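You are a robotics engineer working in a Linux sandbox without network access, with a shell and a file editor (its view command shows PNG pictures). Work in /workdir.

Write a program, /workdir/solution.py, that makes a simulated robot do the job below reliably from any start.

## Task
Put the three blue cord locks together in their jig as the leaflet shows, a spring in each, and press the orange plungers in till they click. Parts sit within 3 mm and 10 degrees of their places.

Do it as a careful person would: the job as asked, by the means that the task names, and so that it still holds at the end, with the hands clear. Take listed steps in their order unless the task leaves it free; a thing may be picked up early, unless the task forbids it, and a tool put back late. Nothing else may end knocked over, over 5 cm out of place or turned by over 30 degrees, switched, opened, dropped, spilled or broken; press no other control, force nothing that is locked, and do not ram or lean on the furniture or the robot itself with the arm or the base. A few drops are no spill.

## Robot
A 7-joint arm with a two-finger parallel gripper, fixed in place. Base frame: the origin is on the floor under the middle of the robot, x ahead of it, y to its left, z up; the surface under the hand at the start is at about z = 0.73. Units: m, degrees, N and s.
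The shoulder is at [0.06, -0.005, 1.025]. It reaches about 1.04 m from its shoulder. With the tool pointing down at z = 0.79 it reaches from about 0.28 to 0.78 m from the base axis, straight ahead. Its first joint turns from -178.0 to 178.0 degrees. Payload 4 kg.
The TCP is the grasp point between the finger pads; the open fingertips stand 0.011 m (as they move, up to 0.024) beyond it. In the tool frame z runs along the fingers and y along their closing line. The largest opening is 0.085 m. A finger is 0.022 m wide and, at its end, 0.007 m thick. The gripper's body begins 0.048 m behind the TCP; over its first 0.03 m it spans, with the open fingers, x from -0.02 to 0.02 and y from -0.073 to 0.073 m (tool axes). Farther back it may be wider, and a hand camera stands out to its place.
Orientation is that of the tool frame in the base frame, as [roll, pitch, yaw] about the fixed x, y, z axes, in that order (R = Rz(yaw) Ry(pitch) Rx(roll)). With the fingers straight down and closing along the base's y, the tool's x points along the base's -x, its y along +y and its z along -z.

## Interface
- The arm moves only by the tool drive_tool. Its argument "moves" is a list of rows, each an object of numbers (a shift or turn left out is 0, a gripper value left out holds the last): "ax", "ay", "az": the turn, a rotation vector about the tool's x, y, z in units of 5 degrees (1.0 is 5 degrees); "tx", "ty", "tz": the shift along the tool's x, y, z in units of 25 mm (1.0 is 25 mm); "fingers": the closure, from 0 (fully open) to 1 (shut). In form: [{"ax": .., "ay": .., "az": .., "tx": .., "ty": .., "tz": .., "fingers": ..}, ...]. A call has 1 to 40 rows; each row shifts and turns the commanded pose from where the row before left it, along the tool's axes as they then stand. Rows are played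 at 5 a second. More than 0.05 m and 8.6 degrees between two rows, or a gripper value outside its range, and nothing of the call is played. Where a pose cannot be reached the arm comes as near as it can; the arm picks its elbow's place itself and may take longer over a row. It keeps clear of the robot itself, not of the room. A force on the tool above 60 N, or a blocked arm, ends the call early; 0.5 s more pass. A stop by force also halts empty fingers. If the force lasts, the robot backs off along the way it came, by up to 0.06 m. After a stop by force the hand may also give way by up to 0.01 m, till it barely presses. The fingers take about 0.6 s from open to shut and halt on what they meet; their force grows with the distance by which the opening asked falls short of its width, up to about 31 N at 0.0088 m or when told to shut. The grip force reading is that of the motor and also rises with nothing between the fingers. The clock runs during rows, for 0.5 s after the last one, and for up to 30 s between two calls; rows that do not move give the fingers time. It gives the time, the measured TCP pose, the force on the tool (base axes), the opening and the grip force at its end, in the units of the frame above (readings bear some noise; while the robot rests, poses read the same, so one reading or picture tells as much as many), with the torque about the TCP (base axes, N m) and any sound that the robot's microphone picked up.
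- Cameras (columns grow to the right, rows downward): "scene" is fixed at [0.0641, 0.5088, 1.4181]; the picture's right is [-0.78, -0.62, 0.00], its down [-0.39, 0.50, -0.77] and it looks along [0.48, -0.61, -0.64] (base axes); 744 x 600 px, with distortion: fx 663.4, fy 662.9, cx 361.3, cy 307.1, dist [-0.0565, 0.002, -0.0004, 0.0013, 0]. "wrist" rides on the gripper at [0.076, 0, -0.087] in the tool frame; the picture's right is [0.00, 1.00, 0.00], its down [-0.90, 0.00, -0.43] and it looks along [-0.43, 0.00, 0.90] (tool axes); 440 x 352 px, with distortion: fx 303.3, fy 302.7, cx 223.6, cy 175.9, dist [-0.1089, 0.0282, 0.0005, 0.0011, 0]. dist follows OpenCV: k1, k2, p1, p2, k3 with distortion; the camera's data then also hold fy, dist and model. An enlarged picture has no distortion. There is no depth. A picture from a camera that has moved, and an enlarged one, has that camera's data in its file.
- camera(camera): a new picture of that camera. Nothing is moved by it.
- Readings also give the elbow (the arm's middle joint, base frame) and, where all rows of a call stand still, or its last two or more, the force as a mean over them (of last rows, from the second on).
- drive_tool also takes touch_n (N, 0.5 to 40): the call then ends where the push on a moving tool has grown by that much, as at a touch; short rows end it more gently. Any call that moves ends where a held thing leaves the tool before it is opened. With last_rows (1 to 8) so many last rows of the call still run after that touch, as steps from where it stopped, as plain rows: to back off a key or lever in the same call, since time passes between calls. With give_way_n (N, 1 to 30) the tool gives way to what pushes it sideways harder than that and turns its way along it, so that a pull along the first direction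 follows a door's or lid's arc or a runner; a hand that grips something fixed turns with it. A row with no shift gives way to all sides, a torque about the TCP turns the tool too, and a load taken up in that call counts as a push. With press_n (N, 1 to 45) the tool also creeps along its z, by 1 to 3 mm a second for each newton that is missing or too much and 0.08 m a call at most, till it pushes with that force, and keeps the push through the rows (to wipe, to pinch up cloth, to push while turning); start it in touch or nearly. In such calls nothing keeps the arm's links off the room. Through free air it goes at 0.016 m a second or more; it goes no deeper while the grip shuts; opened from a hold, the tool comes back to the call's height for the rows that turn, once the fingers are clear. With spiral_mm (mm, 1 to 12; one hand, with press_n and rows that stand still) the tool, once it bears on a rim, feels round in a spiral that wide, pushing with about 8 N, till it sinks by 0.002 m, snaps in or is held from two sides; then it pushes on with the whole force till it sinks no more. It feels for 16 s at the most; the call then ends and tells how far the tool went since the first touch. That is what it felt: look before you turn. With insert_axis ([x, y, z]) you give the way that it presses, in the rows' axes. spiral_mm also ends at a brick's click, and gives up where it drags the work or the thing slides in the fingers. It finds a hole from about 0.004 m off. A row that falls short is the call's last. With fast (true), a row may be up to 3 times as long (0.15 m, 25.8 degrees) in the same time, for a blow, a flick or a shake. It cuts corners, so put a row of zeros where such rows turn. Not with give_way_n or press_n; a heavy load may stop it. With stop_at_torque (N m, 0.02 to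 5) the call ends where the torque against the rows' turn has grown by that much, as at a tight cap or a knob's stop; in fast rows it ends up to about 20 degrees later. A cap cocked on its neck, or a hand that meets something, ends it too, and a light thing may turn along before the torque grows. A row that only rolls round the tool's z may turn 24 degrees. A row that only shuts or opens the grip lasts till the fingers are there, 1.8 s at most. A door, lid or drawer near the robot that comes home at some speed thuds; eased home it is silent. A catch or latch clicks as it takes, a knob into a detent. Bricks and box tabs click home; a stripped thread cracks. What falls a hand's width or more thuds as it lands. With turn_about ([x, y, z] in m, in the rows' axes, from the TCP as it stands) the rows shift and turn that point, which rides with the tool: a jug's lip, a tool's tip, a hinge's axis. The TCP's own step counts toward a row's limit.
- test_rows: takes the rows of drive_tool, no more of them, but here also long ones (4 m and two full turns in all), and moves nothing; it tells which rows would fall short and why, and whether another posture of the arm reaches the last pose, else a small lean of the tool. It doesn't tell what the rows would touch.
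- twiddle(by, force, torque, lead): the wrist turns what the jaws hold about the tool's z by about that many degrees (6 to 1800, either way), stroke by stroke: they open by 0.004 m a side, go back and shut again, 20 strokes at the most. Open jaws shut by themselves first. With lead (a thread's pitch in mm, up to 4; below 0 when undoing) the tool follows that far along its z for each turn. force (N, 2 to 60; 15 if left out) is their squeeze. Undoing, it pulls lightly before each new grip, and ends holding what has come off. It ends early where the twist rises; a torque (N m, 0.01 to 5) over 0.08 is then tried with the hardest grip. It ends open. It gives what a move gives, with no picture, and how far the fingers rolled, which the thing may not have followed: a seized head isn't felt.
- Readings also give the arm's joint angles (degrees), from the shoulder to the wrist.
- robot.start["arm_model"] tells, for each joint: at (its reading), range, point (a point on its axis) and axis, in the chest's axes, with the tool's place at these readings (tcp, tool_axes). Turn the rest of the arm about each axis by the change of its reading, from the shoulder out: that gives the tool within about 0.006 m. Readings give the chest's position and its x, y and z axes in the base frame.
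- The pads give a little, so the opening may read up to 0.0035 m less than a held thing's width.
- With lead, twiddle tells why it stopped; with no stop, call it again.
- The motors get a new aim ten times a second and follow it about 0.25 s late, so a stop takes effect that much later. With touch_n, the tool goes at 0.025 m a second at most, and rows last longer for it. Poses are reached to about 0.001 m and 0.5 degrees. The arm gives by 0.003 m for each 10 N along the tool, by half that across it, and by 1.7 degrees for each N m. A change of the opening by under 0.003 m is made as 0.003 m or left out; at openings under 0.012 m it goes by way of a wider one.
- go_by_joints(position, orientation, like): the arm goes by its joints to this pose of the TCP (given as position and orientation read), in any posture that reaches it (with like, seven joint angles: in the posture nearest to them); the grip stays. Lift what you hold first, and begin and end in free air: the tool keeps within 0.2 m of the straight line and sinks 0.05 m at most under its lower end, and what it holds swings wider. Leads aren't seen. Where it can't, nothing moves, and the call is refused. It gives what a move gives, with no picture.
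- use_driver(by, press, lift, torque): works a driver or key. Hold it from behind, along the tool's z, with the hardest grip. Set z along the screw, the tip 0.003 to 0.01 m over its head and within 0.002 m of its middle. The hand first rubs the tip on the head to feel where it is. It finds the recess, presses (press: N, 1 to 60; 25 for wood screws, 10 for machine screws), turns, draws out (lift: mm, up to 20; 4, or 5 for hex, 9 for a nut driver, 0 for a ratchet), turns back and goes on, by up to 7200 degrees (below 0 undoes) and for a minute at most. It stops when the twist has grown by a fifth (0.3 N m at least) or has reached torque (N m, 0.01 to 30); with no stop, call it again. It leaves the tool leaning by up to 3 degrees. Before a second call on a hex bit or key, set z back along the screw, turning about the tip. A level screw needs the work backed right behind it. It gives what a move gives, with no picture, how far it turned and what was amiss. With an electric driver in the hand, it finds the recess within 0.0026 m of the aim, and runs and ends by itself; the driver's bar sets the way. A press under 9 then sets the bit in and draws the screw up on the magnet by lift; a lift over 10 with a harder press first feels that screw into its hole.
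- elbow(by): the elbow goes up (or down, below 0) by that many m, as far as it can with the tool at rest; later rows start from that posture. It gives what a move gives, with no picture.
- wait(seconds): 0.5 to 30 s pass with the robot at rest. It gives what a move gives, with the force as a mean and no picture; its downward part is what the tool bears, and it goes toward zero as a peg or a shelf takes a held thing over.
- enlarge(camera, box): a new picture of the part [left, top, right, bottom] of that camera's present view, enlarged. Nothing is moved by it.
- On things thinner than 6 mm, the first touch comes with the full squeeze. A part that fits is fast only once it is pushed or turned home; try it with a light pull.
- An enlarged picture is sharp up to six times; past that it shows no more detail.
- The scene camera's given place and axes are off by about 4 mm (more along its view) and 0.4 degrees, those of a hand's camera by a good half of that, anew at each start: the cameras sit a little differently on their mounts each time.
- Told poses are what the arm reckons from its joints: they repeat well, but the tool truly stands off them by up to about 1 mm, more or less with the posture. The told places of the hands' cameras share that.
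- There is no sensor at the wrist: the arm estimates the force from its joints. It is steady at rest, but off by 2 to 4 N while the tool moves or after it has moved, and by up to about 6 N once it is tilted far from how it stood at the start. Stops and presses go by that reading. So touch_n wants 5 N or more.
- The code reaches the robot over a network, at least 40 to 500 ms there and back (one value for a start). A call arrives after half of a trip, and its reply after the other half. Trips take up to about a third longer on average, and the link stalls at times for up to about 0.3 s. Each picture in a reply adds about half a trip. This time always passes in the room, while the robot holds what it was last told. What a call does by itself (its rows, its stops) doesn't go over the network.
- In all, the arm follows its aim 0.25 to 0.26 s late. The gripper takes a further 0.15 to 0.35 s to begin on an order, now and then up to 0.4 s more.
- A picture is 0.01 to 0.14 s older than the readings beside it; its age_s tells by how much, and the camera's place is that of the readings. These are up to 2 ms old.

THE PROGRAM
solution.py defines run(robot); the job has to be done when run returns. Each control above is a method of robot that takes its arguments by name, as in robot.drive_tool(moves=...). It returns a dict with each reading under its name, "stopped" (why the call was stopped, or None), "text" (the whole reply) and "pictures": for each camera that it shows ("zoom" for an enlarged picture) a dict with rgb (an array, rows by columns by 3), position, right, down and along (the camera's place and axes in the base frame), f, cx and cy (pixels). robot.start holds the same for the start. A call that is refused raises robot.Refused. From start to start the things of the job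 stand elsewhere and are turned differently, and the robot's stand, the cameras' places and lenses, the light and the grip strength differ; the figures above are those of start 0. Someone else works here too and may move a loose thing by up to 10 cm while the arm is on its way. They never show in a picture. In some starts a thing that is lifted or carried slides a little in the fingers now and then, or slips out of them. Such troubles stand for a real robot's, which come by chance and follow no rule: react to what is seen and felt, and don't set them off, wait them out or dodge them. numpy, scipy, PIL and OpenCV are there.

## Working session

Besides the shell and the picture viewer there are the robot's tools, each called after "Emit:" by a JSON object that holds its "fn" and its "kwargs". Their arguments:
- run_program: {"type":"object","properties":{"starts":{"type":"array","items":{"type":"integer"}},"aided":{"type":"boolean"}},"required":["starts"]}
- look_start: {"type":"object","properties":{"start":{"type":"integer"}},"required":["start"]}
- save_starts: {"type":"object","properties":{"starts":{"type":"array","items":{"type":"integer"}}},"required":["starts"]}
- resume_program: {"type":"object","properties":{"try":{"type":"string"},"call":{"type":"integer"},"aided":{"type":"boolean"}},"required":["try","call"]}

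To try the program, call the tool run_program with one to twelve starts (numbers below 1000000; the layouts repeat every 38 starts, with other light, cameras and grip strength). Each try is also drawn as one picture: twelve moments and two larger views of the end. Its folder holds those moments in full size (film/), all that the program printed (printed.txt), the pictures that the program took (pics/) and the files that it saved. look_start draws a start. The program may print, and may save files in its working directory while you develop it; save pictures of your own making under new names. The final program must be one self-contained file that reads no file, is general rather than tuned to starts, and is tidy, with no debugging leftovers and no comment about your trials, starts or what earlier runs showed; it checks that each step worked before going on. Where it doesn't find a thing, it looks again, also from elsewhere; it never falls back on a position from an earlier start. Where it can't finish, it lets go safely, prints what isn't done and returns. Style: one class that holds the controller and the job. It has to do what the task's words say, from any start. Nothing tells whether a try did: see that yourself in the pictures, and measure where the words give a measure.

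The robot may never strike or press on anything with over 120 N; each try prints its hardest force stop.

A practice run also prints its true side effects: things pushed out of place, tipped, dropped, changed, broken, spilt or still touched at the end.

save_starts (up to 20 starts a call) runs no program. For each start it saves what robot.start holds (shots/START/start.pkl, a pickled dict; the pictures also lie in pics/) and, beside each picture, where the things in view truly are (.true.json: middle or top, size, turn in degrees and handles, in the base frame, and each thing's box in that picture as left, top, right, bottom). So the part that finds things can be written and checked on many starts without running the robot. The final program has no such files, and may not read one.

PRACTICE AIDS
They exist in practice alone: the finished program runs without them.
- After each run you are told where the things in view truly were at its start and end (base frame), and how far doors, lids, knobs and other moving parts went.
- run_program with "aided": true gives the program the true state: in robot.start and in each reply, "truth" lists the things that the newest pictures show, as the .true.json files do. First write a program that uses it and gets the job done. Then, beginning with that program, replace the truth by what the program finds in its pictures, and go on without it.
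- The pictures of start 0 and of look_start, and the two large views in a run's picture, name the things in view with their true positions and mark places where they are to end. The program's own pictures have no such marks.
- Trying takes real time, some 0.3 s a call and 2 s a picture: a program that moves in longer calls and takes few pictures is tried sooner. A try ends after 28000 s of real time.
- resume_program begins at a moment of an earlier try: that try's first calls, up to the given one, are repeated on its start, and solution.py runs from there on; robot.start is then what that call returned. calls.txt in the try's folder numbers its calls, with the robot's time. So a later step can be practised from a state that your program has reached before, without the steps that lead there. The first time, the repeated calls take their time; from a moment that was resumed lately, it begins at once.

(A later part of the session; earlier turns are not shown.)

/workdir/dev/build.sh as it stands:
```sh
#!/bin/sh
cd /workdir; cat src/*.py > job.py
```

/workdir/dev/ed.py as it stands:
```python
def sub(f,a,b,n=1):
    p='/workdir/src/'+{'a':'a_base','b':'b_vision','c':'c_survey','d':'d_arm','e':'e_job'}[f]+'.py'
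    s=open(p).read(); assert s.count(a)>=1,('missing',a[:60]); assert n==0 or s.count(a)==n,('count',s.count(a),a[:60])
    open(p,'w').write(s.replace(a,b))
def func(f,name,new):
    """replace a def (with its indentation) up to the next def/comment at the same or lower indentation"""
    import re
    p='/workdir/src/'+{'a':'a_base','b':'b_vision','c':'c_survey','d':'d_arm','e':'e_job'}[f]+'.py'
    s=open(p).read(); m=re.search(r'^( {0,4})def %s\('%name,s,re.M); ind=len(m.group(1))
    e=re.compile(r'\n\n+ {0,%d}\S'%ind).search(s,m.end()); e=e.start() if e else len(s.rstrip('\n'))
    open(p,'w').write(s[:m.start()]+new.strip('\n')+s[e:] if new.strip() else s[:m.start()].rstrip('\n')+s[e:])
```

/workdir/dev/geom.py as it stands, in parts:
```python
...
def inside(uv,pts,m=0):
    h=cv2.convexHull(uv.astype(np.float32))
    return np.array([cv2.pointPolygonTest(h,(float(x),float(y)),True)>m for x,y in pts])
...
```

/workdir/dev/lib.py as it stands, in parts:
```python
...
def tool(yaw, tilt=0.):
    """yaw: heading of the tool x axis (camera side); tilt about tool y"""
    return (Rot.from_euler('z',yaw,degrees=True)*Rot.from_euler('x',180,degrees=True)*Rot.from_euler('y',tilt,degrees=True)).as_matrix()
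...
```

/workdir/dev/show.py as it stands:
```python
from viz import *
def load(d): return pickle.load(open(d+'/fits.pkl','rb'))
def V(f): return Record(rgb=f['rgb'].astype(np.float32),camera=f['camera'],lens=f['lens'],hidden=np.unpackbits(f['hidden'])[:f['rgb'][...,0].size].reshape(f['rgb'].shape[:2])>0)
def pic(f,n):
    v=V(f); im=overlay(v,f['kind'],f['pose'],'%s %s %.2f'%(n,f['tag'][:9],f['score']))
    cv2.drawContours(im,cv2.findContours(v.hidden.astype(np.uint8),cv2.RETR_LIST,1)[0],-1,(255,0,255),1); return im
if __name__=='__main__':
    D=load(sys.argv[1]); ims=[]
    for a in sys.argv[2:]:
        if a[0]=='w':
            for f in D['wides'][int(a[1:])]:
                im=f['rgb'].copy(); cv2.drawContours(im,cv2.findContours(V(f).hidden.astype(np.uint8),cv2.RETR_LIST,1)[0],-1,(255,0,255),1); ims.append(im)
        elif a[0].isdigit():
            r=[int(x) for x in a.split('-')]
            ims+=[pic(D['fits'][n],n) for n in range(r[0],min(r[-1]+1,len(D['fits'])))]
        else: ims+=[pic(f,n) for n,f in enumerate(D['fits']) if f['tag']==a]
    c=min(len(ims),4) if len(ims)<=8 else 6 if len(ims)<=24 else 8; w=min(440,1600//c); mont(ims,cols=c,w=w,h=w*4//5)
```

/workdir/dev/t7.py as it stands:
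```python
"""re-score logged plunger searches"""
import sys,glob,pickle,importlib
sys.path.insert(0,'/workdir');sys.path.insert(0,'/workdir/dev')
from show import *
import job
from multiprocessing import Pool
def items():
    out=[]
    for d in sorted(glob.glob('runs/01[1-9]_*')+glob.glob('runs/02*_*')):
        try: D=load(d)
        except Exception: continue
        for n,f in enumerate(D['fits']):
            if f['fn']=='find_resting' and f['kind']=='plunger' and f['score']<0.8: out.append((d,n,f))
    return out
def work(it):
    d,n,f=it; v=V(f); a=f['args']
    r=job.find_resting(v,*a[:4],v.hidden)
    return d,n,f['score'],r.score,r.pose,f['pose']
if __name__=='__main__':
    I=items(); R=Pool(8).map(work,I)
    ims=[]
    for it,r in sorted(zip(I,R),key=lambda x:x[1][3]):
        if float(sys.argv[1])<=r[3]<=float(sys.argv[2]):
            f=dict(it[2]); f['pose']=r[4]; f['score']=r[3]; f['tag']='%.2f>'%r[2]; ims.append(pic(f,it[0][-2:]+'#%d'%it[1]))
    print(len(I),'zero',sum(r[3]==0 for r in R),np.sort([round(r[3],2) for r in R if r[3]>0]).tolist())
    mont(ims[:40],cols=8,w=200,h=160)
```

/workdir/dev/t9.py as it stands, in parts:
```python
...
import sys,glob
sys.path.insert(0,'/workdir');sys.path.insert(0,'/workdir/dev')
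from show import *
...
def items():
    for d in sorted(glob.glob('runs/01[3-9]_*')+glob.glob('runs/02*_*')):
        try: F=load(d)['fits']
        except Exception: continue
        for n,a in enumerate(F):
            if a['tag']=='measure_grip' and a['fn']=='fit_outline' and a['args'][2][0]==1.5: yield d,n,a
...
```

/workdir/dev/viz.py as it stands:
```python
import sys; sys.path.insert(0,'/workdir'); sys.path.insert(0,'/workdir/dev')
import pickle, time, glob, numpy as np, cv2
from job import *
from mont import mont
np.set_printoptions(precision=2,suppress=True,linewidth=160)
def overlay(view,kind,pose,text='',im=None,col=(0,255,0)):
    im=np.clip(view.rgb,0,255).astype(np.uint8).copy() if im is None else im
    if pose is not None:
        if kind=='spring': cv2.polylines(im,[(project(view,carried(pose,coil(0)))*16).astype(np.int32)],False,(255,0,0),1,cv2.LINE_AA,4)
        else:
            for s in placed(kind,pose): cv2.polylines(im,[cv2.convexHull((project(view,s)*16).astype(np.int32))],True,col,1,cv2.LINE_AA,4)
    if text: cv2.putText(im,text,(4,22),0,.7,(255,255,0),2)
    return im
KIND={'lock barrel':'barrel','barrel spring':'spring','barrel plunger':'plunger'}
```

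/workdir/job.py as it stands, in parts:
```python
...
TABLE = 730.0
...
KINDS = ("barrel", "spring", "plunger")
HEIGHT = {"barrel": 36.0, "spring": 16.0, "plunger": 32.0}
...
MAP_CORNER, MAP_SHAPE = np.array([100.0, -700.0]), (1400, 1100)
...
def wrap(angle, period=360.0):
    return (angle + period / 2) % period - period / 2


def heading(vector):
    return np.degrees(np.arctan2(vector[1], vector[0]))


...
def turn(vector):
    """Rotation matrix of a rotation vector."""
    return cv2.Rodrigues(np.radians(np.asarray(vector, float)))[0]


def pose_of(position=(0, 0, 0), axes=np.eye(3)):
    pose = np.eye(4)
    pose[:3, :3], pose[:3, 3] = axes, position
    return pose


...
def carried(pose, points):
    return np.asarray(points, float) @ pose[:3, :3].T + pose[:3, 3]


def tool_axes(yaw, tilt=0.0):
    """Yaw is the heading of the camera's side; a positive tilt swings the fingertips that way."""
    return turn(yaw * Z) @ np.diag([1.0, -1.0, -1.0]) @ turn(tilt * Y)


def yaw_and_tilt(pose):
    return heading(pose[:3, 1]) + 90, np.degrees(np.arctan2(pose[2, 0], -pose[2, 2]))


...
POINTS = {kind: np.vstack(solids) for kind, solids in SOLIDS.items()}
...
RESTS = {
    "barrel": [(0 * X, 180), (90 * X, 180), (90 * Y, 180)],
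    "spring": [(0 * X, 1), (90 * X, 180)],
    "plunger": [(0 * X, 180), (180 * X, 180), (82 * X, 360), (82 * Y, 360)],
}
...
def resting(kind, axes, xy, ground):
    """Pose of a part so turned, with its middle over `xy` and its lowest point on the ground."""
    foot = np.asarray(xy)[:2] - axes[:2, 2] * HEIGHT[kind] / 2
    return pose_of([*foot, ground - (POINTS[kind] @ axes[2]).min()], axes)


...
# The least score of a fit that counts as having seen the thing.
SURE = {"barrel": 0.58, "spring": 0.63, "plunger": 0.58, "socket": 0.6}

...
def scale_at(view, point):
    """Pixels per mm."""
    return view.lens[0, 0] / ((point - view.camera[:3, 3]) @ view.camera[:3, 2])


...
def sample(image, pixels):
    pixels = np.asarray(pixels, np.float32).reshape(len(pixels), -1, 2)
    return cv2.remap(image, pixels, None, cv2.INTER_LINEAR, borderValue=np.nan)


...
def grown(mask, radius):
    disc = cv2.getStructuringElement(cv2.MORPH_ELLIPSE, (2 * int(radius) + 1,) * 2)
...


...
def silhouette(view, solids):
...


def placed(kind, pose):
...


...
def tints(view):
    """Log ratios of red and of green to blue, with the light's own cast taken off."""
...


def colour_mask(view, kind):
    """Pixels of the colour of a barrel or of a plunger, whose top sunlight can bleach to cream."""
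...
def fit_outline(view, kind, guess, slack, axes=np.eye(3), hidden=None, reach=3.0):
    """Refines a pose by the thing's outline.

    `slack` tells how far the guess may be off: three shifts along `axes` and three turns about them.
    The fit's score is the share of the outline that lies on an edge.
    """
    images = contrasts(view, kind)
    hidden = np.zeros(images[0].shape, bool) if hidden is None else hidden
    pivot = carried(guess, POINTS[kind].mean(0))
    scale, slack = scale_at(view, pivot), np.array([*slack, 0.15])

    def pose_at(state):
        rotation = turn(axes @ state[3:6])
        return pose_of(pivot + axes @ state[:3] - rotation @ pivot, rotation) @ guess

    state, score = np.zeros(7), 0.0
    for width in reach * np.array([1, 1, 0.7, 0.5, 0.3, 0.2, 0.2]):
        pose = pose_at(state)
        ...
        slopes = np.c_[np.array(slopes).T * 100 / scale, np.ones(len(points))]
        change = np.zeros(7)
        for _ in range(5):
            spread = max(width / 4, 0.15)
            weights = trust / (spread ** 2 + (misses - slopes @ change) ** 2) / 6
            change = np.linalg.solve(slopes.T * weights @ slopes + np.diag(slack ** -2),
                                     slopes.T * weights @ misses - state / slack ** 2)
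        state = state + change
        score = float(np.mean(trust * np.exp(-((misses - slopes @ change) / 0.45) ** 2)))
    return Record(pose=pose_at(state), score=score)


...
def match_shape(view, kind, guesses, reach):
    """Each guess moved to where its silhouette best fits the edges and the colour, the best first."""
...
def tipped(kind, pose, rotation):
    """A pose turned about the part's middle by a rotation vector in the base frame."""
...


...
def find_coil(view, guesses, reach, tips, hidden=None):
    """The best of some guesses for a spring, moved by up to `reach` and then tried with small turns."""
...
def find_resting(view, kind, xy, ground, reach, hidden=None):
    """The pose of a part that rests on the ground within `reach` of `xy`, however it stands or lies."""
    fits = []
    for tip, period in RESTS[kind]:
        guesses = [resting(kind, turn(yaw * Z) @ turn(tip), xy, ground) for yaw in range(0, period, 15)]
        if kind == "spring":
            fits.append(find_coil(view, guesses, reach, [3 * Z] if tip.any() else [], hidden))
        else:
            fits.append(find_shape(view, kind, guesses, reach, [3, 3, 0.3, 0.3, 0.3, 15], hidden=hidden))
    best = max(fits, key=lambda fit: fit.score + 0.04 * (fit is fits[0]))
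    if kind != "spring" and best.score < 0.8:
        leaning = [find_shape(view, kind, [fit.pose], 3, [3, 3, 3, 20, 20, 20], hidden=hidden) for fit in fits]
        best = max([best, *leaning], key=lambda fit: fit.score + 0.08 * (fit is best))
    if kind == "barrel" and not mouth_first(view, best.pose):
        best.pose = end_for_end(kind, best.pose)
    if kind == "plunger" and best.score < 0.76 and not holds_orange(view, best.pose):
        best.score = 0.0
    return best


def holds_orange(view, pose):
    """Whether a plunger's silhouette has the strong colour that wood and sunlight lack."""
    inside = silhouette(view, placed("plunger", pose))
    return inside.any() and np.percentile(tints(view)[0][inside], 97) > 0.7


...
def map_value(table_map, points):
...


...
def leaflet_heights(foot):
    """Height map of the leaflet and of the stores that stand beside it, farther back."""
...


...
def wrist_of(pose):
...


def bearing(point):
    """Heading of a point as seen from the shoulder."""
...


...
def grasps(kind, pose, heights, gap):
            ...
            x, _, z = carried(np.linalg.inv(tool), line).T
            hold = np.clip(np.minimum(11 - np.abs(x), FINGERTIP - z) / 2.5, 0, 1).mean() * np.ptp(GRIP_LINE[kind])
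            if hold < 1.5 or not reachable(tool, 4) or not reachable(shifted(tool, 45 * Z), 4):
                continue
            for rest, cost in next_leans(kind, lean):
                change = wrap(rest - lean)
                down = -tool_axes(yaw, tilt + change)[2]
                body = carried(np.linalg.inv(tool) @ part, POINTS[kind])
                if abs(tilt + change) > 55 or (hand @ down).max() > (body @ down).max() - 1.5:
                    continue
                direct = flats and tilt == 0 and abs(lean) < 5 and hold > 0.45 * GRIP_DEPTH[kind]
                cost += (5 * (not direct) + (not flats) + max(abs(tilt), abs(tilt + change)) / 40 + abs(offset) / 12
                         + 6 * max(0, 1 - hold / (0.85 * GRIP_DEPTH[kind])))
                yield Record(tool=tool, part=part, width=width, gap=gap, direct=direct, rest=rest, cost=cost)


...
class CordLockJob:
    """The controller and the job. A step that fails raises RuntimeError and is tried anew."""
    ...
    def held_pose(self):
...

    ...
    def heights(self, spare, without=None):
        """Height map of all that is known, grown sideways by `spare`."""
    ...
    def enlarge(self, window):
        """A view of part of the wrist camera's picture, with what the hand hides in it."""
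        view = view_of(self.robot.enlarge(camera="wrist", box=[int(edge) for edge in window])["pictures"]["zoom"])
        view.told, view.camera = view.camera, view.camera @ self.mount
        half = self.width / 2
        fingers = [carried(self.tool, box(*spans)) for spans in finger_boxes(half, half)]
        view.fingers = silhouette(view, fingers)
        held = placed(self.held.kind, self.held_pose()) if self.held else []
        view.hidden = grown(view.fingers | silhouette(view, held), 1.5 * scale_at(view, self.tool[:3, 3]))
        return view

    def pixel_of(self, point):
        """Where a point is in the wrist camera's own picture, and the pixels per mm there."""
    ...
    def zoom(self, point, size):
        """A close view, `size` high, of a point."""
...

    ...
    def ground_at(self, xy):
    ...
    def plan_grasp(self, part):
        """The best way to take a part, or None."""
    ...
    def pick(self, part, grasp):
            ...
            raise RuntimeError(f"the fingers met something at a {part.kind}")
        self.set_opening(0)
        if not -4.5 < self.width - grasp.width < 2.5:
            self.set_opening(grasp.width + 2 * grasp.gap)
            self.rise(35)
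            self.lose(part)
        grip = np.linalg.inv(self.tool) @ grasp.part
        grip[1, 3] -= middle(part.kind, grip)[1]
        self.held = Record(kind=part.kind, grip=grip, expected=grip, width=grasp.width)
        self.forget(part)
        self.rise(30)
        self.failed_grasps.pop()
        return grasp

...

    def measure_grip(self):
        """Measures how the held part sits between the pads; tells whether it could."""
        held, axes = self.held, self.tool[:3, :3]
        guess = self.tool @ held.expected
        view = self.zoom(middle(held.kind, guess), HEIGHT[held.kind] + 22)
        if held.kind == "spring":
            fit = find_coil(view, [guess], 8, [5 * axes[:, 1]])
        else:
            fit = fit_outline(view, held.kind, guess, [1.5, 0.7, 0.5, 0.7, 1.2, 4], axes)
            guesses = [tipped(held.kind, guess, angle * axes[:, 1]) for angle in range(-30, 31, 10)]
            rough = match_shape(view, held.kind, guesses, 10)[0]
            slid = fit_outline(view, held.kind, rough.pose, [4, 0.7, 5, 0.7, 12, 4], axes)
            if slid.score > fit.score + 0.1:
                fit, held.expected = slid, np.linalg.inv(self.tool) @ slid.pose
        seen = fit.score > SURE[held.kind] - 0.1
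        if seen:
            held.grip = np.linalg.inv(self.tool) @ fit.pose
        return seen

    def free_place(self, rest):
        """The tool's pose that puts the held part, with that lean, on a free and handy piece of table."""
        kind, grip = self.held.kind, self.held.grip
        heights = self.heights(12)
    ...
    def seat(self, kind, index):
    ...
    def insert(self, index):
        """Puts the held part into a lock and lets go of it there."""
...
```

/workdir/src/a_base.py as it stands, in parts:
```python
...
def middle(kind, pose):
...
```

```bash
cd /workdir && grep -n "\.fingers" src/*.py; python3 - <<'E'
import sys; sys.path.insert(0,'dev')
from ed import *
func('e','measure_grip','''
    def measure_grip(self):
        """Measures how the held part sits between the pads, where it may have slid; tells whether it could."""
        kind, axes = self.held.kind, self.tool[:3, :3]
        guess = self.tool @ self.held.first_grip
        view = self.zoom(middle(kind, guess), HEIGHT[kind] + 22)
        if kind == "spring":
            fit = find_coil(view, [guess], 8, [5 * axes[:, 1]])
        else:
            fit = fit_outline(view, kind, guess, [1.5, 0.7, 0.5, 0.7, 1.2, 4], axes, view.fingers)
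            turned = [tipped(kind, guess, angle * axes[:, 1]) for angle in range(-30, 31, 10)]
            for start, slack, lead in ((guess, [3, 0.7, 3, 0.7, 3, 4], 0.03),
                                       (match_shape(view, kind, turned, 10)[0].pose, [4, 0.7, 5, 0.7, 12, 4], 0.1)):
                slid = fit_outline(view, kind, start, slack, axes, view.fingers)
                if (slid.score > fit.score + lead
                        and colour_covered(view, kind, slid.pose) > 0.96 * colour_covered(view, kind, fit.pose)):
                    fit = slid
        seen = fit.score > SURE[kind] - 0.1 * (kind == "spring")
        if seen:
            self.held.grip = np.linalg.inv(self.tool) @ fit.pose
        return seen
''')
sub('e','grip=grip, expected=grip,','grip=grip, first_grip=grip,')
sub('e','''        view.fingers = silhouette(view, fingers)
        held = placed(self.held.kind, self.held_pose()) if self.held else []
        view.hidden = grown(view.fingers | silhouette(view, held), 1.5 * scale_at(view, self.tool[:3, 3]))
''','''        held = placed(self.held.kind, self.held_pose()) if self.held else []
        scale = scale_at(view, self.tool[:3, 3])
        view.fingers = grown(silhouette(view, fingers), 0.5 * scale)
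        view.hidden = grown(silhouette(view, fingers + held), 1.5 * scale)
''')
sub('b','''def holds_orange(view, pose):''','''def colour_covered(view, kind, pose):
    """The pixels of a part's colour in its silhouette, less the others there."""
    return (2 * colour_mask(view, kind)[silhouette(view, placed(kind, pose))] - 1).sum()


def holds_orange(view, pose):''')
sub('b','''    if kind == "plunger" and best.score < 0.76 and not holds_orange(view, best.pose):
        best.score = 0.0
''','''    inside = silhouette(view, placed(kind, best.pose))
    if hidden is not None and (inside & hidden).sum() > 0.35 * inside.sum():
        best.score = 0.0
    if kind == "plunger" and best.score < 0.76 and not holds_orange(view, inside):
        best.score = 0.0
''')
func('b','holds_orange','''
def holds_orange(view, inside):
    """Whether a part of a view has the strong colour of a plunger, which wood and sunlight lack."""
    return inside.any() and np.percentile(tints(view)[0][inside], 97) > 0.7
''')
sub('b','''    The fit's score is the share of the outline that lies on an edge.
''','''    The fit's score is the share of the outline that lies on an edge; what lies in glare counts half.
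''')
sub('b','''        score = float(np.mean(trust * np.exp(-((misses - slopes @ change) / 0.45) ** 2)))
''','''        on_edge = trust * np.exp(-((misses - slopes @ change) / 0.45) ** 2)
        score = float(np.mean(np.fmax(on_edge, 0.5 * sample(glare, pixels)[:, 0])))
''')
sub('b','''    hidden = np.zeros(images[0].shape, bool) if hidden is None else hidden
''','''    hidden = np.zeros(images[0].shape, bool) if hidden is None else hidden
    glare = np.float32(~grown(view.rgb[..., 1] < 245, 3))
''')
sub('d','(body @ down).max() - 1.5','(body @ down).max() - 1')
E
dev/build.sh; sed -i 's/for i in (87.*//' /dev/null; python3 dev/t7.py 0.01 0.77
```

```text
src/e_job.py:149:        view.fingers = silhouette(view, fingers)
src/e_job.py:151:        view.hidden = grown(view.fingers | silhouette(view, held), 1.5 * scale_at(view, self.tool[:3, 3]))
95 zero 44 [0.22, 0.25, 0.25, 0.26, 0.27, 0.27, 0.33, 0.33, 0.34, 0.37, 0.6, 0.6, 0.65, 0.72, 0.75, 0.77, 0.78, 0.79, 0.79, 0.79, 0.79, 0.79, 0.79, 0.79, 0.79, 0.79, 0.8, 0.8, 0.8, 0.8, 0.8, 0.8, 0.81, 0.81, 0.81, 0.82, 0.82, 0.84, 0.85, 0.86, 0.89, 0.89, 0.89, 0.89, 0.9, 0.9, 0.9, 0.9, 0.9, 0.9, 0.9]sed: couldn't edit /dev/null: not a regular file
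```

View /tmp/m.png

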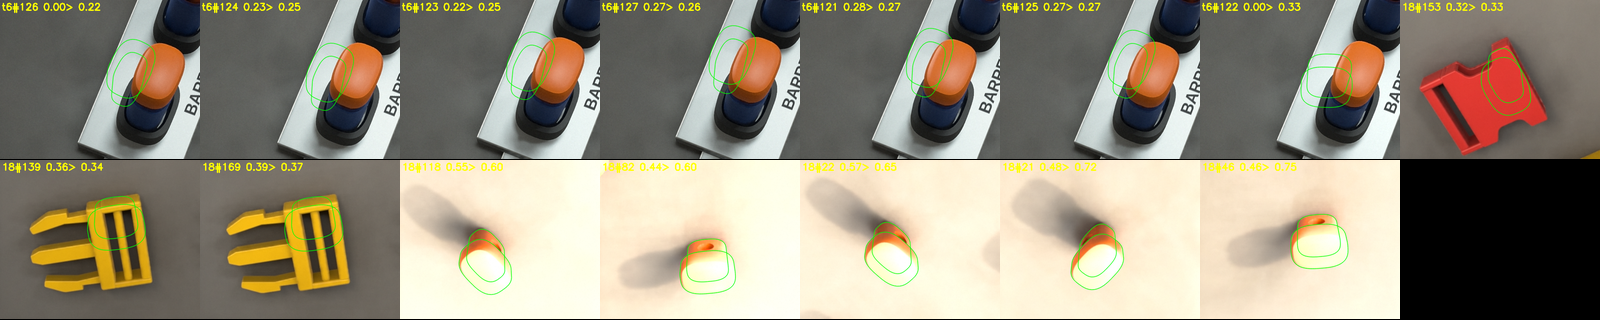

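```bash
cd /workdir && sed -i 's/"plunger": 0.58, "socket"/"plunger": 0.52, "socket"/' src/b_vision.py && dev/build.sh && cat > dev/t10.py <<'E'
"""planner: how many regrasps does a dropped part need"""
import sys,pickle,time
sys.path.insert(0,'/workdir');sys.path.insert(0,'/workdir/dev')
from show import *
import job
from collections import Counter
np.set_printoptions(precision=0,suppress=True)
D=load(sys.argv[1]); JIG,LEAF=D['jig'],D['leaflet']
def make(kind):
    j=CordLockJob.__new__(CordLockJob); j.jig,j.leaflet=JIG,LEAF; j.fixed_heights=leaflet_heights(LEAF)
    j.clutter=np.zeros(MAP_SHAPE,bool); j.bare=np.zeros(MAP_SHAPE,bool); j.bare[700+int(JIG[1,3])-380:700+int(JIG[1,3])+330,int(JIG[0,3])-100-240:]=True
    j.clutter[700+int(JIG[1,3])-80:700+int(JIG[1,3])+80,int(JIG[0,3])-100-152:int(JIG[0,3])-100-108]=True
    j.parts=[];j.failed_grasps=[];j.held=None;j.tool=pose_of([500,0,900],tool_axes(90));j.joints=[0,0,0,0,0,0,90]
    j.locks=[{},{},{}]
    for i in range(3):
        for k in KINDS[:KINDS.index(kind)+(i<2)]: j.locks[i][k]=j.seat(k,i)
    return j
def trial(seed):
    rng=np.random.default_rng(seed); kind=KINDS[seed%3]; j=make(kind); r=rng.integers(len(RESTS[kind])+(kind=='barrel'))
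    tip=RESTS[kind][r][0] if r<len(RESTS[kind]) else 180*X
    near=len(sys.argv)>3
    while True:
        xy=JIG[:2,3]+(rng.uniform([-60,-130],[60,130]) if near else rng.uniform([-200,-300],[130,300])); p=resting(kind,turn(rng.uniform(0,360)*Z)@turn(tip),xy,j.ground_at(xy))
        pts=carried(p,POINTS[kind])
        if (map_value(j.heights(0),pts)<=pts[:,2].min()+.1).all(): break
    part=Record(kind=kind,pose=p); j.parts=[part]; log=[]
    for n in range(6):
        g=j.plan_grasp(part)
        if g is None or g.cost>=22: return kind,r,'nograsp',xy-JIG[:2,3],heading(p[:3,2]),log
        if g.direct: return kind,r,n
        log.append((round(yaw_and_tilt(g.tool)[1]),g.rest,round(g.cost)))
        grip=np.linalg.inv(g.tool)@g.part; j.held=Record(kind=kind,grip=grip,width=g.width); j.parts=[]; j.tool=g.tool; j.joints[6]=wrap(yaw_and_tilt(g.tool)[0]-bearing(wrist_of(g.tool)))
        try: t=j.free_place(g.rest)
        except RuntimeError: return kind,r,'noplace',xy-JIG[:2,3],heading(p[:3,2]),log
        j.tool=t; j.joints[6]=wrap(yaw_and_tilt(t)[0]-bearing(wrist_of(t))); q=t@grip
        if kind=='spring' and q[2,2]>0.9: q=resting(kind,np.eye(3),middle(kind,q),TABLE)
        part=Record(kind=kind,pose=q); j.parts=[part]; j.held=None
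    return kind,r,'loop',xy-JIG[:2,3],heading(p[:3,2]),log
if __name__=='__main__':
    from multiprocessing import Pool
    R=Pool(2).map(trial,range(int(sys.argv[2])))
    print(JIG[:2,3],sorted(Counter((k,int(r),str(n)) for k,r,n,*_ in R).items()))
    for x in [x for x in R if len(x)>3][:25]: print(x[0],x[1],x[2],x[3],round(x[4]),x[5][:3])
E
time timeout 570 python3 dev/t10.py runs/015_start25 150
```

```text
[658.  79.] [(('barrel', 0, '0'), 13), (('barrel', 1, '1'), 8), (('barrel', 1, '2'), 6), (('barrel', 1, 'nograsp'), 2), (('barrel', 2, '1'), 2), (('barrel', 2, '2'), 6), (('barrel', 3, '2'), 11), (('barrel', 3, '3'), 1), (('barrel', 3, 'nograsp'), 1), (('plunger', 0, '0'), 9), (('plunger', 0, '1'), 2), (('plunger', 1, '2'), 6), (('plunger', 1, '3'), 6), (('plunger', 1, '4'), 1), (('plunger', 2, '1'), 5), (('plunger', 2, '2'), 4), (('plunger', 2, 'nograsp'), 1), (('plunger', 3, '1'), 8), (('plunger', 3, '2'), 8), (('spring', 0, '0'), 14), (('spring', 1, '1'), 29), (('spring', 1, '2'), 4), (('spring', 1, 'nograsp'), 3)]
barrel 1 nograsp [ 127. -182.] 92 []
spring 1 nograsp [-44. -22.] 82 []
barrel 3 nograsp [-21. -24.] 67 []
spring 1 nograsp [-1. 27.] -154 []
barrel 1 nograsp [ 111. -260.] -98 []
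plunger 2 nograsp [-174.   52.] -119 []
spring 1 nograsp [-31. -83.] 117 []
real	1m54.846s
user	3m32.159s
sys	0m2.386s
```

Emit:
{"fn": "run_program", "kwargs": {"starts": [18,25,27,28,30,31,34,35,37,38,39,44]}}

```text
start 18: the program ran to its end; ended at 1371 s after 677 calls; force stops 0; side effects: none; picture: runs/016_start18/film.png
truly, at the start (base frame, m): lock barrel middle [0.517, 0.145, 0.748], turned 141.0 degrees; barrel spring middle [0.389, -0.066, 0.738], turned 95.0 degrees; lock barrel middle [0.741, -0.143, 0.748], turned -96.0 degrees; barrel spring middle [0.56, -0.046, 0.738], turned 99.0 degrees; lock barrel middle [0.656, 0.062, 0.748], turned -35.0 degrees; barrel spring middle [0.512, 0.097, 0.738], turned 144.0 degrees; barrel plunger middle [0.485, -0.203, 0.746], turned 130.0 degrees; barrel plunger middle [0.589, -0.152, 0.746], turned 50.0 degrees; barrel plunger middle [0.498, -0.125, 0.746], turned -44.0 degrees; peg block middle [0.472, 0.041, 0.739], turned -102.0 degrees
truly, at the end (base frame, m): lock barrel middle [0.608, 0.03, 0.756], turned 91.0 degrees; lock barrel middle [0.608, 0.085, 0.756], turned -90.0 degrees; lock barrel middle [0.608, -0.025, 0.756], turned -90.0 degrees; barrel spring middle [0.512, 0.097, 0.738], turned 144.0 degrees; barrel plunger middle [0.485, -0.203, 0.746], turned 130.0 degrees; barrel plunger middle [0.608, -0.025, 0.773], turned 90.0 degrees; barrel plunger middle [0.608, 0.03, 0.773], turned -90.0 degrees; peg block middle [0.472, 0.041, 0.739], turned -102.0 degrees; barrel lock leaflet middle [0.86, 0.125, 0.863], turned -89.0 degrees; box of d rings middle [0.918, -0.182, 0.83], turned -87.0 degrees; box of cord ends middle [0.918, -0.182, 0.79], turned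 -92.0 degrees; box of barrels middle [0.918, -0.182, 0.75], turned -90.0 degrees; box of eyelets middle [0.918, -0.265, 0.83], turned -91.0 degrees; box of sliders middle [0.918, -0.265, 0.79], turned -88.0 degrees
Trying again: a spring is not where it was
Trying again: a spring is not where it was
Trying again: a spring is not where it was
Not done: lock 3 lacks its spring, plunger.
end t1371 real 828 cpu 127

start 25: the program ran to its end; ended at 494 s after 366 calls; force stops 0; side effects: none; picture: runs/016_start25/film.png
truly, at the start (base frame, m): lock barrel middle [0.774, 0.066, 0.748], turned 135.0 degrees; barrel spring middle [0.502, -0.149, 0.738], turned 142.0 degrees; lock barrel middle [0.506, 0.218, 0.748], turned -13.0 degrees; barrel spring middle [0.677, 0.266, 0.738], turned -131.0 degrees; lock barrel middle [0.599, 0.159, 0.748], turned -54.0 degrees; barrel spring middle [0.595, -0.081, 0.738], turned -75.0 degrees; barrel plunger middle [0.526, -0.108, 0.746], turned -158.0 degrees; barrel plunger middle [0.652, -0.096, 0.746], turned -153.0 degrees; barrel plunger middle [0.768, -0.078, 0.746], turned 101.0 degrees; peg block middle [0.528, 0.08, 0.739], turned -90.0 degrees
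truly, at the end (base frame, m): lock barrel middle [0.658, 0.081, 0.756], turned 91.0 degrees; lock barrel middle [0.658, 0.135, 0.756], turned -90.0 degrees; lock barrel middle [0.658, 0.025, 0.756], turned -90.0 degrees; barrel plunger middle [0.658, 0.135, 0.773], turned -90.0 degrees; barrel plunger middle [0.658, 0.025, 0.773], turned -90.0 degrees; barrel plunger middle [0.658, 0.081, 0.773], turned 90.0 degrees; peg block middle [0.528, 0.08, 0.739], turned -90.0 degrees; barrel lock leaflet middle [0.911, 0.14, 0.863], turned -91.0 degrees; box of d rings middle [0.968, -0.132, 0.83], turned -87.0 degrees; box of cord ends middle [0.968, -0.132, 0.79], turned -92.0 degrees; box of barrels middle [0.968, -0.132, 0.75], turned -90.0 degrees
All three cord locks are together.
end t494 real 345 cpu 32

start 27: the program ran to its end; ended at 656 s after 390 calls; force stops 0; side effects: none; picture: runs/016_start27/film.png
truly, at the start (base frame, m): lock barrel middle [0.457, 0.135, 0.748], turned 102.0 degrees; barrel spring middle [0.639, 0.17, 0.738], turned 177.0 degrees; lock barrel middle [0.592, -0.202, 0.748], turned 29.0 degrees; barrel spring middle [0.561, -0.273, 0.738], turned -114.0 degrees; lock barrel middle [0.526, 0.133, 0.748], turned 125.0 degrees; barrel spring middle [0.683, -0.204, 0.738], turned 2.0 degrees; barrel plunger middle [0.623, 0.062, 0.746], turned -133.0 degrees; barrel plunger middle [0.603, -0.032, 0.746], turned 61.0 degrees; barrel plunger middle [0.599, -0.152, 0.746], turned 82.0 degrees; red buckle socket middle [0.533, 0.398, 0.736], turned -82.0 degrees; black buckle clip middle [0.411, 0.474, 0.736], turned -102.0 degrees; peg block middle [0.428, -0.02, 0.739], turned -90.0 degrees; yellow buckle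 clip middle [0.506, 0.481, 0.736], turned -80.0 degrees
truly, at the end (base frame, m): lock barrel middle [0.558, -0.02, 0.756], turned 90.0 degrees; lock barrel middle [0.558, 0.035, 0.756], turned 90.0 degrees; lock barrel middle [0.558, -0.075, 0.756], turned 90.0 degrees; barrel plunger middle [0.558, -0.02, 0.773], turned -91.0 degrees; barrel plunger middle [0.558, -0.075, 0.773], turned 88.0 degrees; barrel plunger middle [0.558, 0.035, 0.773], turned 89.0 degrees; peg block middle [0.428, -0.02, 0.739], turned -90.0 degrees; barrel lock leaflet middle [0.801, 0.041, 0.863], turned -91.0 degrees; red buckle socket middle [0.533, 0.398, 0.736], turned -82.0 degrees; box of d rings middle [0.868, -0.232, 0.83], turned -87.0 degrees; box of cord ends middle [0.868, -0.232, 0.79], turned -92.0 degrees; box of barrels middle [0.868, -0.232, 0.75], turned -90.0 degrees
Trying again: a barrel is not where it was
All three cord locks are together.
end t656 real 415 cpu 33

start 28: the program ran to its end; ended at 570 s after 414 calls; force stops 0; side effects: none; picture: runs/016_start28/film.png
truly, at the start (base frame, m): lock barrel middle [0.68, 0.419, 0.748], turned 93.0 degrees; barrel spring middle [0.626, 0.142, 0.738], turned 128.0 degrees; lock barrel middle [0.503, 0.112, 0.748], turned -85.0 degrees; barrel spring middle [0.539, -0.043, 0.738], turned 52.0 degrees; lock barrel middle [0.663, 0.058, 0.748], turned -159.0 degrees; barrel spring middle [0.622, -0.151, 0.738], turned -53.0 degrees; barrel plunger middle [0.697, 0.29, 0.746], turned -28.0 degrees; barrel plunger middle [0.617, -0.2, 0.746], turned 71.0 degrees; barrel plunger middle [0.699, -0.065, 0.746], turned 112.0 degrees; peg block middle [0.578, 0.08, 0.739], turned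 -90.0 degrees
truly, at the end (base frame, m): lock barrel middle [0.708, 0.135, 0.756], turned 90.0 degrees; lock barrel middle [0.708, 0.08, 0.756], turned -90.0 degrees; lock barrel middle [0.708, 0.025, 0.756], turned -90.0 degrees; barrel plunger middle [0.708, 0.08, 0.773], turned -90.0 degrees; barrel plunger middle [0.708, 0.135, 0.773], turned 89.0 degrees; barrel plunger middle [0.708, 0.025, 0.773], turned 90.0 degrees; peg block middle [0.578, 0.08, 0.739], turned -90.0 degrees; barrel lock leaflet middle [0.941, 0.153, 0.863], turned -89.0 degrees; red buckle socket middle [0.683, 0.498, 0.736], turned -82.0 degrees; box of d rings middle [1.018, -0.132, 0.83], turned -87.0 degrees; box of cord ends middle [1.018, -0.132, 0.79], turned -92.0 degrees; box of barrels middle [1.018, -0.132, 0.75], turned -90.0 degrees
Trying again: a barrel is not where it was
All three cord locks are together.
end t570 real 383 cpu 37

start 30: the program ran to its end; ended at 478 s after 369 calls; force stops 0; side effects: none; picture: runs/016_start30/film.png
truly, at the start (base frame, m): lock barrel middle [0.371, 0.201, 0.748], turned 20.0 degrees; barrel spring middle [0.655, 0.062, 0.738], turned -103.0 degrees; lock barrel middle [0.626, 0.108, 0.748], turned -134.0 degrees; barrel spring middle [0.482, -0.187, 0.738], turned -177.0 degrees; lock barrel middle [0.507, 0.116, 0.748], turned -145.0 degrees; barrel spring middle [0.625, 0.028, 0.738], turned 84.0 degrees; barrel plunger middle [0.615, 0.157, 0.746], turned -57.0 degrees; barrel plunger middle [0.48, -0.088, 0.746], turned 150.0 degrees; barrel plunger middle [0.623, -0.04, 0.746], turned -152.0 degrees; peg block middle [0.428, 0.08, 0.739], turned -90.0 degrees
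truly, at the end (base frame, m): lock barrel middle [0.558, 0.135, 0.756], turned 90.0 degrees; lock barrel middle [0.558, 0.08, 0.756], turned -90.0 degrees; lock barrel middle [0.558, 0.025, 0.756], turned -90.0 degrees; barrel plunger middle [0.558, 0.025, 0.773], turned -90.0 degrees; barrel plunger middle [0.558, 0.135, 0.773], turned 89.0 degrees; barrel plunger middle [0.558, 0.08, 0.773], turned -89.0 degrees; peg block middle [0.428, 0.08, 0.739], turned -90.0 degrees; barrel lock leaflet middle [0.8, 0.182, 0.863], turned -90.0 degrees; red buckle socket middle [0.533, 0.498, 0.736], turned -82.0 degrees; box of d rings middle [0.868, -0.132, 0.83], turned -87.0 degrees; box of cord ends middle [0.868, -0.132, 0.79], turned -92.0 degrees; box of barrels middle [0.868, -0.132, 0.75], turned -90.0 degrees
All three cord locks are together.
end t478 real 358 cpu 32

start 31: the program ran to its end; ended at 531 s after 394 calls; force stops 0; side effects: none; picture: runs/016_start31/film.png
truly, at the start (base frame, m): lock barrel middle [0.67, 0.113, 0.748], turned 86.0 degrees; barrel spring middle [0.568, -0.166, 0.738], turned -162.0 degrees; lock barrel middle [0.77, 0.255, 0.748], turned -52.0 degrees; barrel spring middle [0.747, 0.124, 0.738], turned 178.0 degrees; lock barrel middle [0.547, 0.292, 0.748], turned -158.0 degrees; barrel spring middle [0.723, -0.034, 0.738], turned 74.0 degrees; barrel plunger middle [0.693, 0.28, 0.746], turned -26.0 degrees; barrel plunger middle [0.73, 0.182, 0.746], turned 6.0 degrees; barrel plunger middle [0.765, -0.047, 0.746], turned -160.0 degrees; peg block middle [0.578, 0.08, 0.739], turned -90.0 degrees; barrel lock leaflet middle [0.946, 0.141, 0.863], turned -92.0 degrees
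truly, at the end (base frame, m): lock barrel middle [0.708, 0.026, 0.756], turned 91.0 degrees; lock barrel middle [0.708, 0.135, 0.756], turned -90.0 degrees; lock barrel middle [0.708, 0.08, 0.756], turned -90.0 degrees; barrel plunger middle [0.708, 0.135, 0.773], turned -91.0 degrees; barrel plunger middle [0.708, 0.026, 0.773], turned 90.0 degrees; barrel plunger middle [0.708, 0.08, 0.773], turned -89.0 degrees; peg block middle [0.578, 0.08, 0.739], turned -90.0 degrees; barrel lock leaflet middle [0.946, 0.141, 0.863], turned -92.0 degrees; red buckle socket middle [0.683, 0.498, 0.736], turned -82.0 degrees; box of d rings middle [1.018, -0.132, 0.83], turned -87.0 degrees; box of cord ends middle [1.018, -0.132, 0.79], turned -92.0 degrees; box of barrels middle [1.018, -0.132, 0.75], turned -90.0 degrees
All three cord locks are together.
end t531 real 382 cpu 35

start 34: the program ran to its end; ended at 516 s after 357 calls; force stops 0; side effects: none; picture: runs/016_start34/film.png
truly, at the start (base frame, m): lock barrel middle [0.602, -0.177, 0.748], turned -27.0 degrees; barrel spring middle [0.59, 0.054, 0.738], turned 111.0 degrees; lock barrel middle [0.56, 0.111, 0.748], turned 145.0 degrees; barrel spring middle [0.769, 0.099, 0.738], turned 10.0 degrees; lock barrel middle [0.72, 0.012, 0.748], turned 26.0 degrees; barrel spring middle [0.532, 0.15, 0.738], turned 58.0 degrees; barrel plunger middle [0.468, -0.065, 0.746], turned 142.0 degrees; barrel plunger middle [0.633, -0.344, 0.746], turned -10.0 degrees; barrel plunger middle [0.592, -0.079, 0.746], turned 3.0 degrees; peg block middle [0.528, -0.07, 0.739], turned -90.0 degrees
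truly, at the end (base frame, m): lock barrel middle [0.658, -0.07, 0.756], turned -90.0 degrees; lock barrel middle [0.658, -0.015, 0.756], turned 90.0 degrees; lock barrel middle [0.658, -0.125, 0.756], turned 91.0 degrees; barrel plunger middle [0.658, -0.07, 0.773], turned 90.0 degrees; barrel plunger middle [0.658, -0.015, 0.773], turned -89.0 degrees; barrel plunger middle [0.658, -0.125, 0.773], turned 91.0 degrees; peg block middle [0.528, -0.07, 0.739], turned -90.0 degrees; barrel lock leaflet middle [0.928, 0.03, 0.863], turned -92.0 degrees; red buckle socket middle [0.633, 0.348, 0.736], turned -82.0 degrees; box of d rings middle [0.968, -0.282, 0.83], turned -87.0 degrees; box of cord ends middle [0.968, -0.282, 0.79], turned -92.0 degrees; box of barrels middle [0.968, -0.282, 0.75], turned -90.0 degrees
All three cord locks are together.
end t516 real 353 cpu 32

start 35: the program ran to its end; ended at 788 s after 457 calls; force stops 0; side effects: none; picture: runs/016_start35/film.png
truly, at the start (base frame, m): lock barrel middle [0.68, 0.165, 0.748], turned 140.0 degrees; barrel spring middle [0.605, -0.302, 0.738], turned -122.0 degrees; lock barrel middle [0.727, 0.092, 0.748], turned -11.0 degrees; barrel spring middle [0.612, 0.225, 0.738], turned 152.0 degrees; lock barrel middle [0.474, 0.193, 0.748], turned 178.0 degrees; barrel spring middle [0.637, -0.265, 0.738], turned -130.0 degrees; barrel plunger middle [0.693, -0.25, 0.746], turned -30.0 degrees; barrel plunger middle [0.702, -0.107, 0.746], turned -59.0 degrees; barrel plunger middle [0.545, -0.282, 0.746], turned -146.0 degrees
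truly, at the end (base frame, m): lock barrel middle [0.658, -0.02, 0.756], turned 89.0 degrees; lock barrel middle [0.658, -0.075, 0.756], turned -90.0 degrees; lock barrel middle [0.658, 0.035, 0.756], turned 90.0 degrees; barrel plunger middle [0.658, 0.035, 0.773], turned 91.0 degrees; barrel plunger middle [0.658, -0.075, 0.773], turned -89.0 degrees; barrel plunger middle [0.658, -0.02, 0.773], turned -91.0 degrees; peg block middle [0.528, -0.02, 0.739], turned -90.0 degrees; barrel lock leaflet middle [0.903, 0.066, 0.863], turned -85.0 degrees; red buckle socket middle [0.633, 0.398, 0.736], turned -82.0 degrees; box of d rings middle [0.968, -0.232, 0.83], turned -87.0 degrees; box of cord ends middle [0.968, -0.232, 0.79], turned -92.0 degrees; box of barrels middle [0.968, -0.232, 0.75], turned -90.0 degrees
Trying again: a plunger is not where it was
Trying again: the plunger left the fingers
All three cord locks are together.
end t788 real 486 cpu 49

start 37: the program ran to its end; ended at 519 s after 376 calls; force stops 0; side effects: none; picture: runs/016_start37/film.png
truly, at the start (base frame, m): lock barrel middle [0.62, 0.088, 0.748], turned 19.0 degrees; barrel spring middle [0.626, -0.032, 0.738], turned -175.0 degrees; lock barrel middle [0.501, -0.104, 0.748], turned 165.0 degrees; barrel spring middle [0.636, 0.038, 0.738], turned 116.0 degrees; lock barrel middle [0.526, 0.086, 0.748], turned -63.0 degrees; barrel spring middle [0.657, 0.25, 0.738], turned 89.0 degrees; barrel plunger middle [0.768, -0.001, 0.746], turned 4.0 degrees; barrel plunger middle [0.644, -0.26, 0.746], turned 71.0 degrees; barrel plunger middle [0.574, 0.145, 0.746], turned 53.0 degrees; peg block middle [0.578, -0.02, 0.739], turned -90.0 degrees
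truly, at the end (base frame, m): lock barrel middle [0.708, -0.075, 0.756], turned 90.0 degrees; lock barrel middle [0.708, 0.035, 0.756], turned 90.0 degrees; lock barrel middle [0.708, -0.02, 0.756], turned -90.0 degrees; barrel plunger middle [0.708, -0.075, 0.773], turned 89.0 degrees; barrel plunger middle [0.708, 0.035, 0.773], turned 90.0 degrees; barrel plunger middle [0.708, -0.02, 0.773], turned 90.0 degrees; peg block middle [0.578, -0.02, 0.739], turned -90.0 degrees; barrel lock leaflet middle [0.978, 0.083, 0.863], turned -92.0 degrees; red buckle socket middle [0.683, 0.398, 0.736], turned -82.0 degrees; box of d rings middle [1.018, -0.232, 0.83], turned -87.0 degrees; box of cord ends middle [1.018, -0.232, 0.79], turned -92.0 degrees; box of barrels middle [1.018, -0.232, 0.75], turned -90.0 degrees
All three cord locks are together.
end t519 real 355 cpu 32

start 38: the program ran to its end; ended at 535 s after 357 calls; force stops 0; side effects: none; picture: runs/016_start38/film.png
truly, at the start (base frame, m): lock barrel middle [0.506, -0.167, 0.748], turned -35.0 degrees; barrel spring middle [0.414, 0.177, 0.738], turned -148.0 degrees; lock barrel middle [0.558, -0.113, 0.748], turned -114.0 degrees; barrel spring middle [0.612, -0.134, 0.738], turned 106.0 degrees; lock barrel middle [0.436, 0.082, 0.748], turned -65.0 degrees; barrel spring middle [0.676, 0.129, 0.738], turned 3.0 degrees; barrel plunger middle [0.444, -0.184, 0.746], turned -6.0 degrees; barrel plunger middle [0.685, -0.096, 0.746], turned 70.0 degrees; barrel plunger middle [0.58, -0.192, 0.746], turned 39.0 degrees; peg block middle [0.478, -0.02, 0.739], turned -90.0 degrees; box of eyelets middle [0.918, -0.315, 0.83], turned -91.0 degrees; box of d rings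 middle [0.918, -0.232, 0.83], turned -87.0 degrees
truly, at the end (base frame, m): lock barrel middle [0.608, -0.02, 0.756], turned -90.0 degrees; lock barrel middle [0.608, -0.075, 0.756], turned -90.0 degrees; lock barrel middle [0.608, 0.035, 0.756], turned -90.0 degrees; barrel plunger middle [0.608, 0.035, 0.773], turned -90.0 degrees; barrel plunger middle [0.608, -0.075, 0.773], turned 90.0 degrees; barrel plunger middle [0.608, -0.02, 0.773], turned 91.0 degrees; peg block middle [0.478, -0.02, 0.739], turned -90.0 degrees; barrel lock leaflet middle [0.832, 0.048, 0.863], turned -93.0 degrees; box of d rings middle [0.918, -0.232, 0.83], turned -87.0 degrees
All three cord locks are together.
end t535 real 370 cpu 32

start 39: the program ran to its end; ended at 516 s after 374 calls; force stops 0; side effects: none; picture: runs/016_start39/film.png
truly, at the start (base frame, m): lock barrel middle [0.58, 0.182, 0.748], turned -125.0 degrees; barrel spring middle [0.57, -0.058, 0.738], turned -62.0 degrees; lock barrel middle [0.711, -0.063, 0.748], turned -29.0 degrees; barrel spring middle [0.475, 0.008, 0.738], turned -141.0 degrees; lock barrel middle [0.731, 0.05, 0.748], turned 4.0 degrees; barrel spring middle [0.575, 0.038, 0.738], turned -89.0 degrees; barrel plunger middle [0.548, -0.188, 0.746], turned -98.0 degrees; barrel plunger middle [0.569, -0.006, 0.746], turned -90.0 degrees; barrel plunger middle [0.487, 0.083, 0.746], turned 12.0 degrees; peg block middle [0.502, -0.019, 0.739], turned -100.0 degrees
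truly, at the end (base frame, m): lock barrel middle [0.658, 0.085, 0.756], turned -91.0 degrees; lock barrel middle [0.658, 0.03, 0.756], turned -90.0 degrees; lock barrel middle [0.658, -0.025, 0.756], turned 90.0 degrees; barrel plunger middle [0.658, 0.085, 0.773], turned -92.0 degrees; barrel plunger middle [0.658, -0.025, 0.773], turned -91.0 degrees; barrel plunger middle [0.658, 0.03, 0.773], turned 89.0 degrees; barrel lock leaflet middle [0.881, 0.095, 0.863], turned -95.0 degrees; peg block middle [0.502, -0.019, 0.739], turned -100.0 degrees; box of d rings middle [0.968, -0.182, 0.83], turned -87.0 degrees; box of cord ends middle [0.968, -0.182, 0.79], turned -92.0 degrees
All three cord locks are together.
end t516 real 353 cpu 32

start 44: the program ran to its end; ended at 848 s after 481 calls; force stops 0; side effects: none; picture: runs/016_start44/film.png
truly, at the start (base frame, m): lock barrel middle [0.613, 0.25, 0.748], turned -28.0 degrees; barrel spring middle [0.562, 0.193, 0.738], turned 83.0 degrees; lock barrel middle [0.688, -0.022, 0.748], turned -167.0 degrees; barrel spring middle [0.867, -0.185, 0.738], turned -114.0 degrees; lock barrel middle [0.83, 0.33, 0.748], turned -50.0 degrees; barrel spring middle [0.779, 0.02, 0.746], turned 166.0 degrees; barrel plunger middle [0.585, -0.171, 0.746], turned -167.0 degrees; barrel plunger middle [0.55, 0.052, 0.746], turned -61.0 degrees; barrel plunger middle [0.747, -0.117, 0.746], turned -166.0 degrees; peg block middle [0.628, 0.03, 0.739], turned -90.0 degrees
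truly, at the end (base frame, m): lock barrel middle [0.758, 0.03, 0.756], turned -90.0 degrees; lock barrel middle [0.758, -0.025, 0.756], turned -91.0 degrees; lock barrel middle [0.758, 0.085, 0.756], turned -90.0 degrees; barrel plunger middle [0.758, 0.085, 0.773], turned -92.0 degrees; barrel plunger middle [0.758, 0.03, 0.773], turned -91.0 degrees; barrel plunger middle [0.758, -0.025, 0.773], turned -90.0 degrees; peg block middle [0.628, 0.03, 0.739], turned -90.0 degrees; barrel lock leaflet middle [0.986, 0.11, 0.863], turned -90.0 degrees; red buckle socket middle [0.733, 0.448, 0.736], turned -82.0 degrees
Trying again: a plunger is not where it was
All three cord locks are together.
end t847 real 533 cpu 48
```

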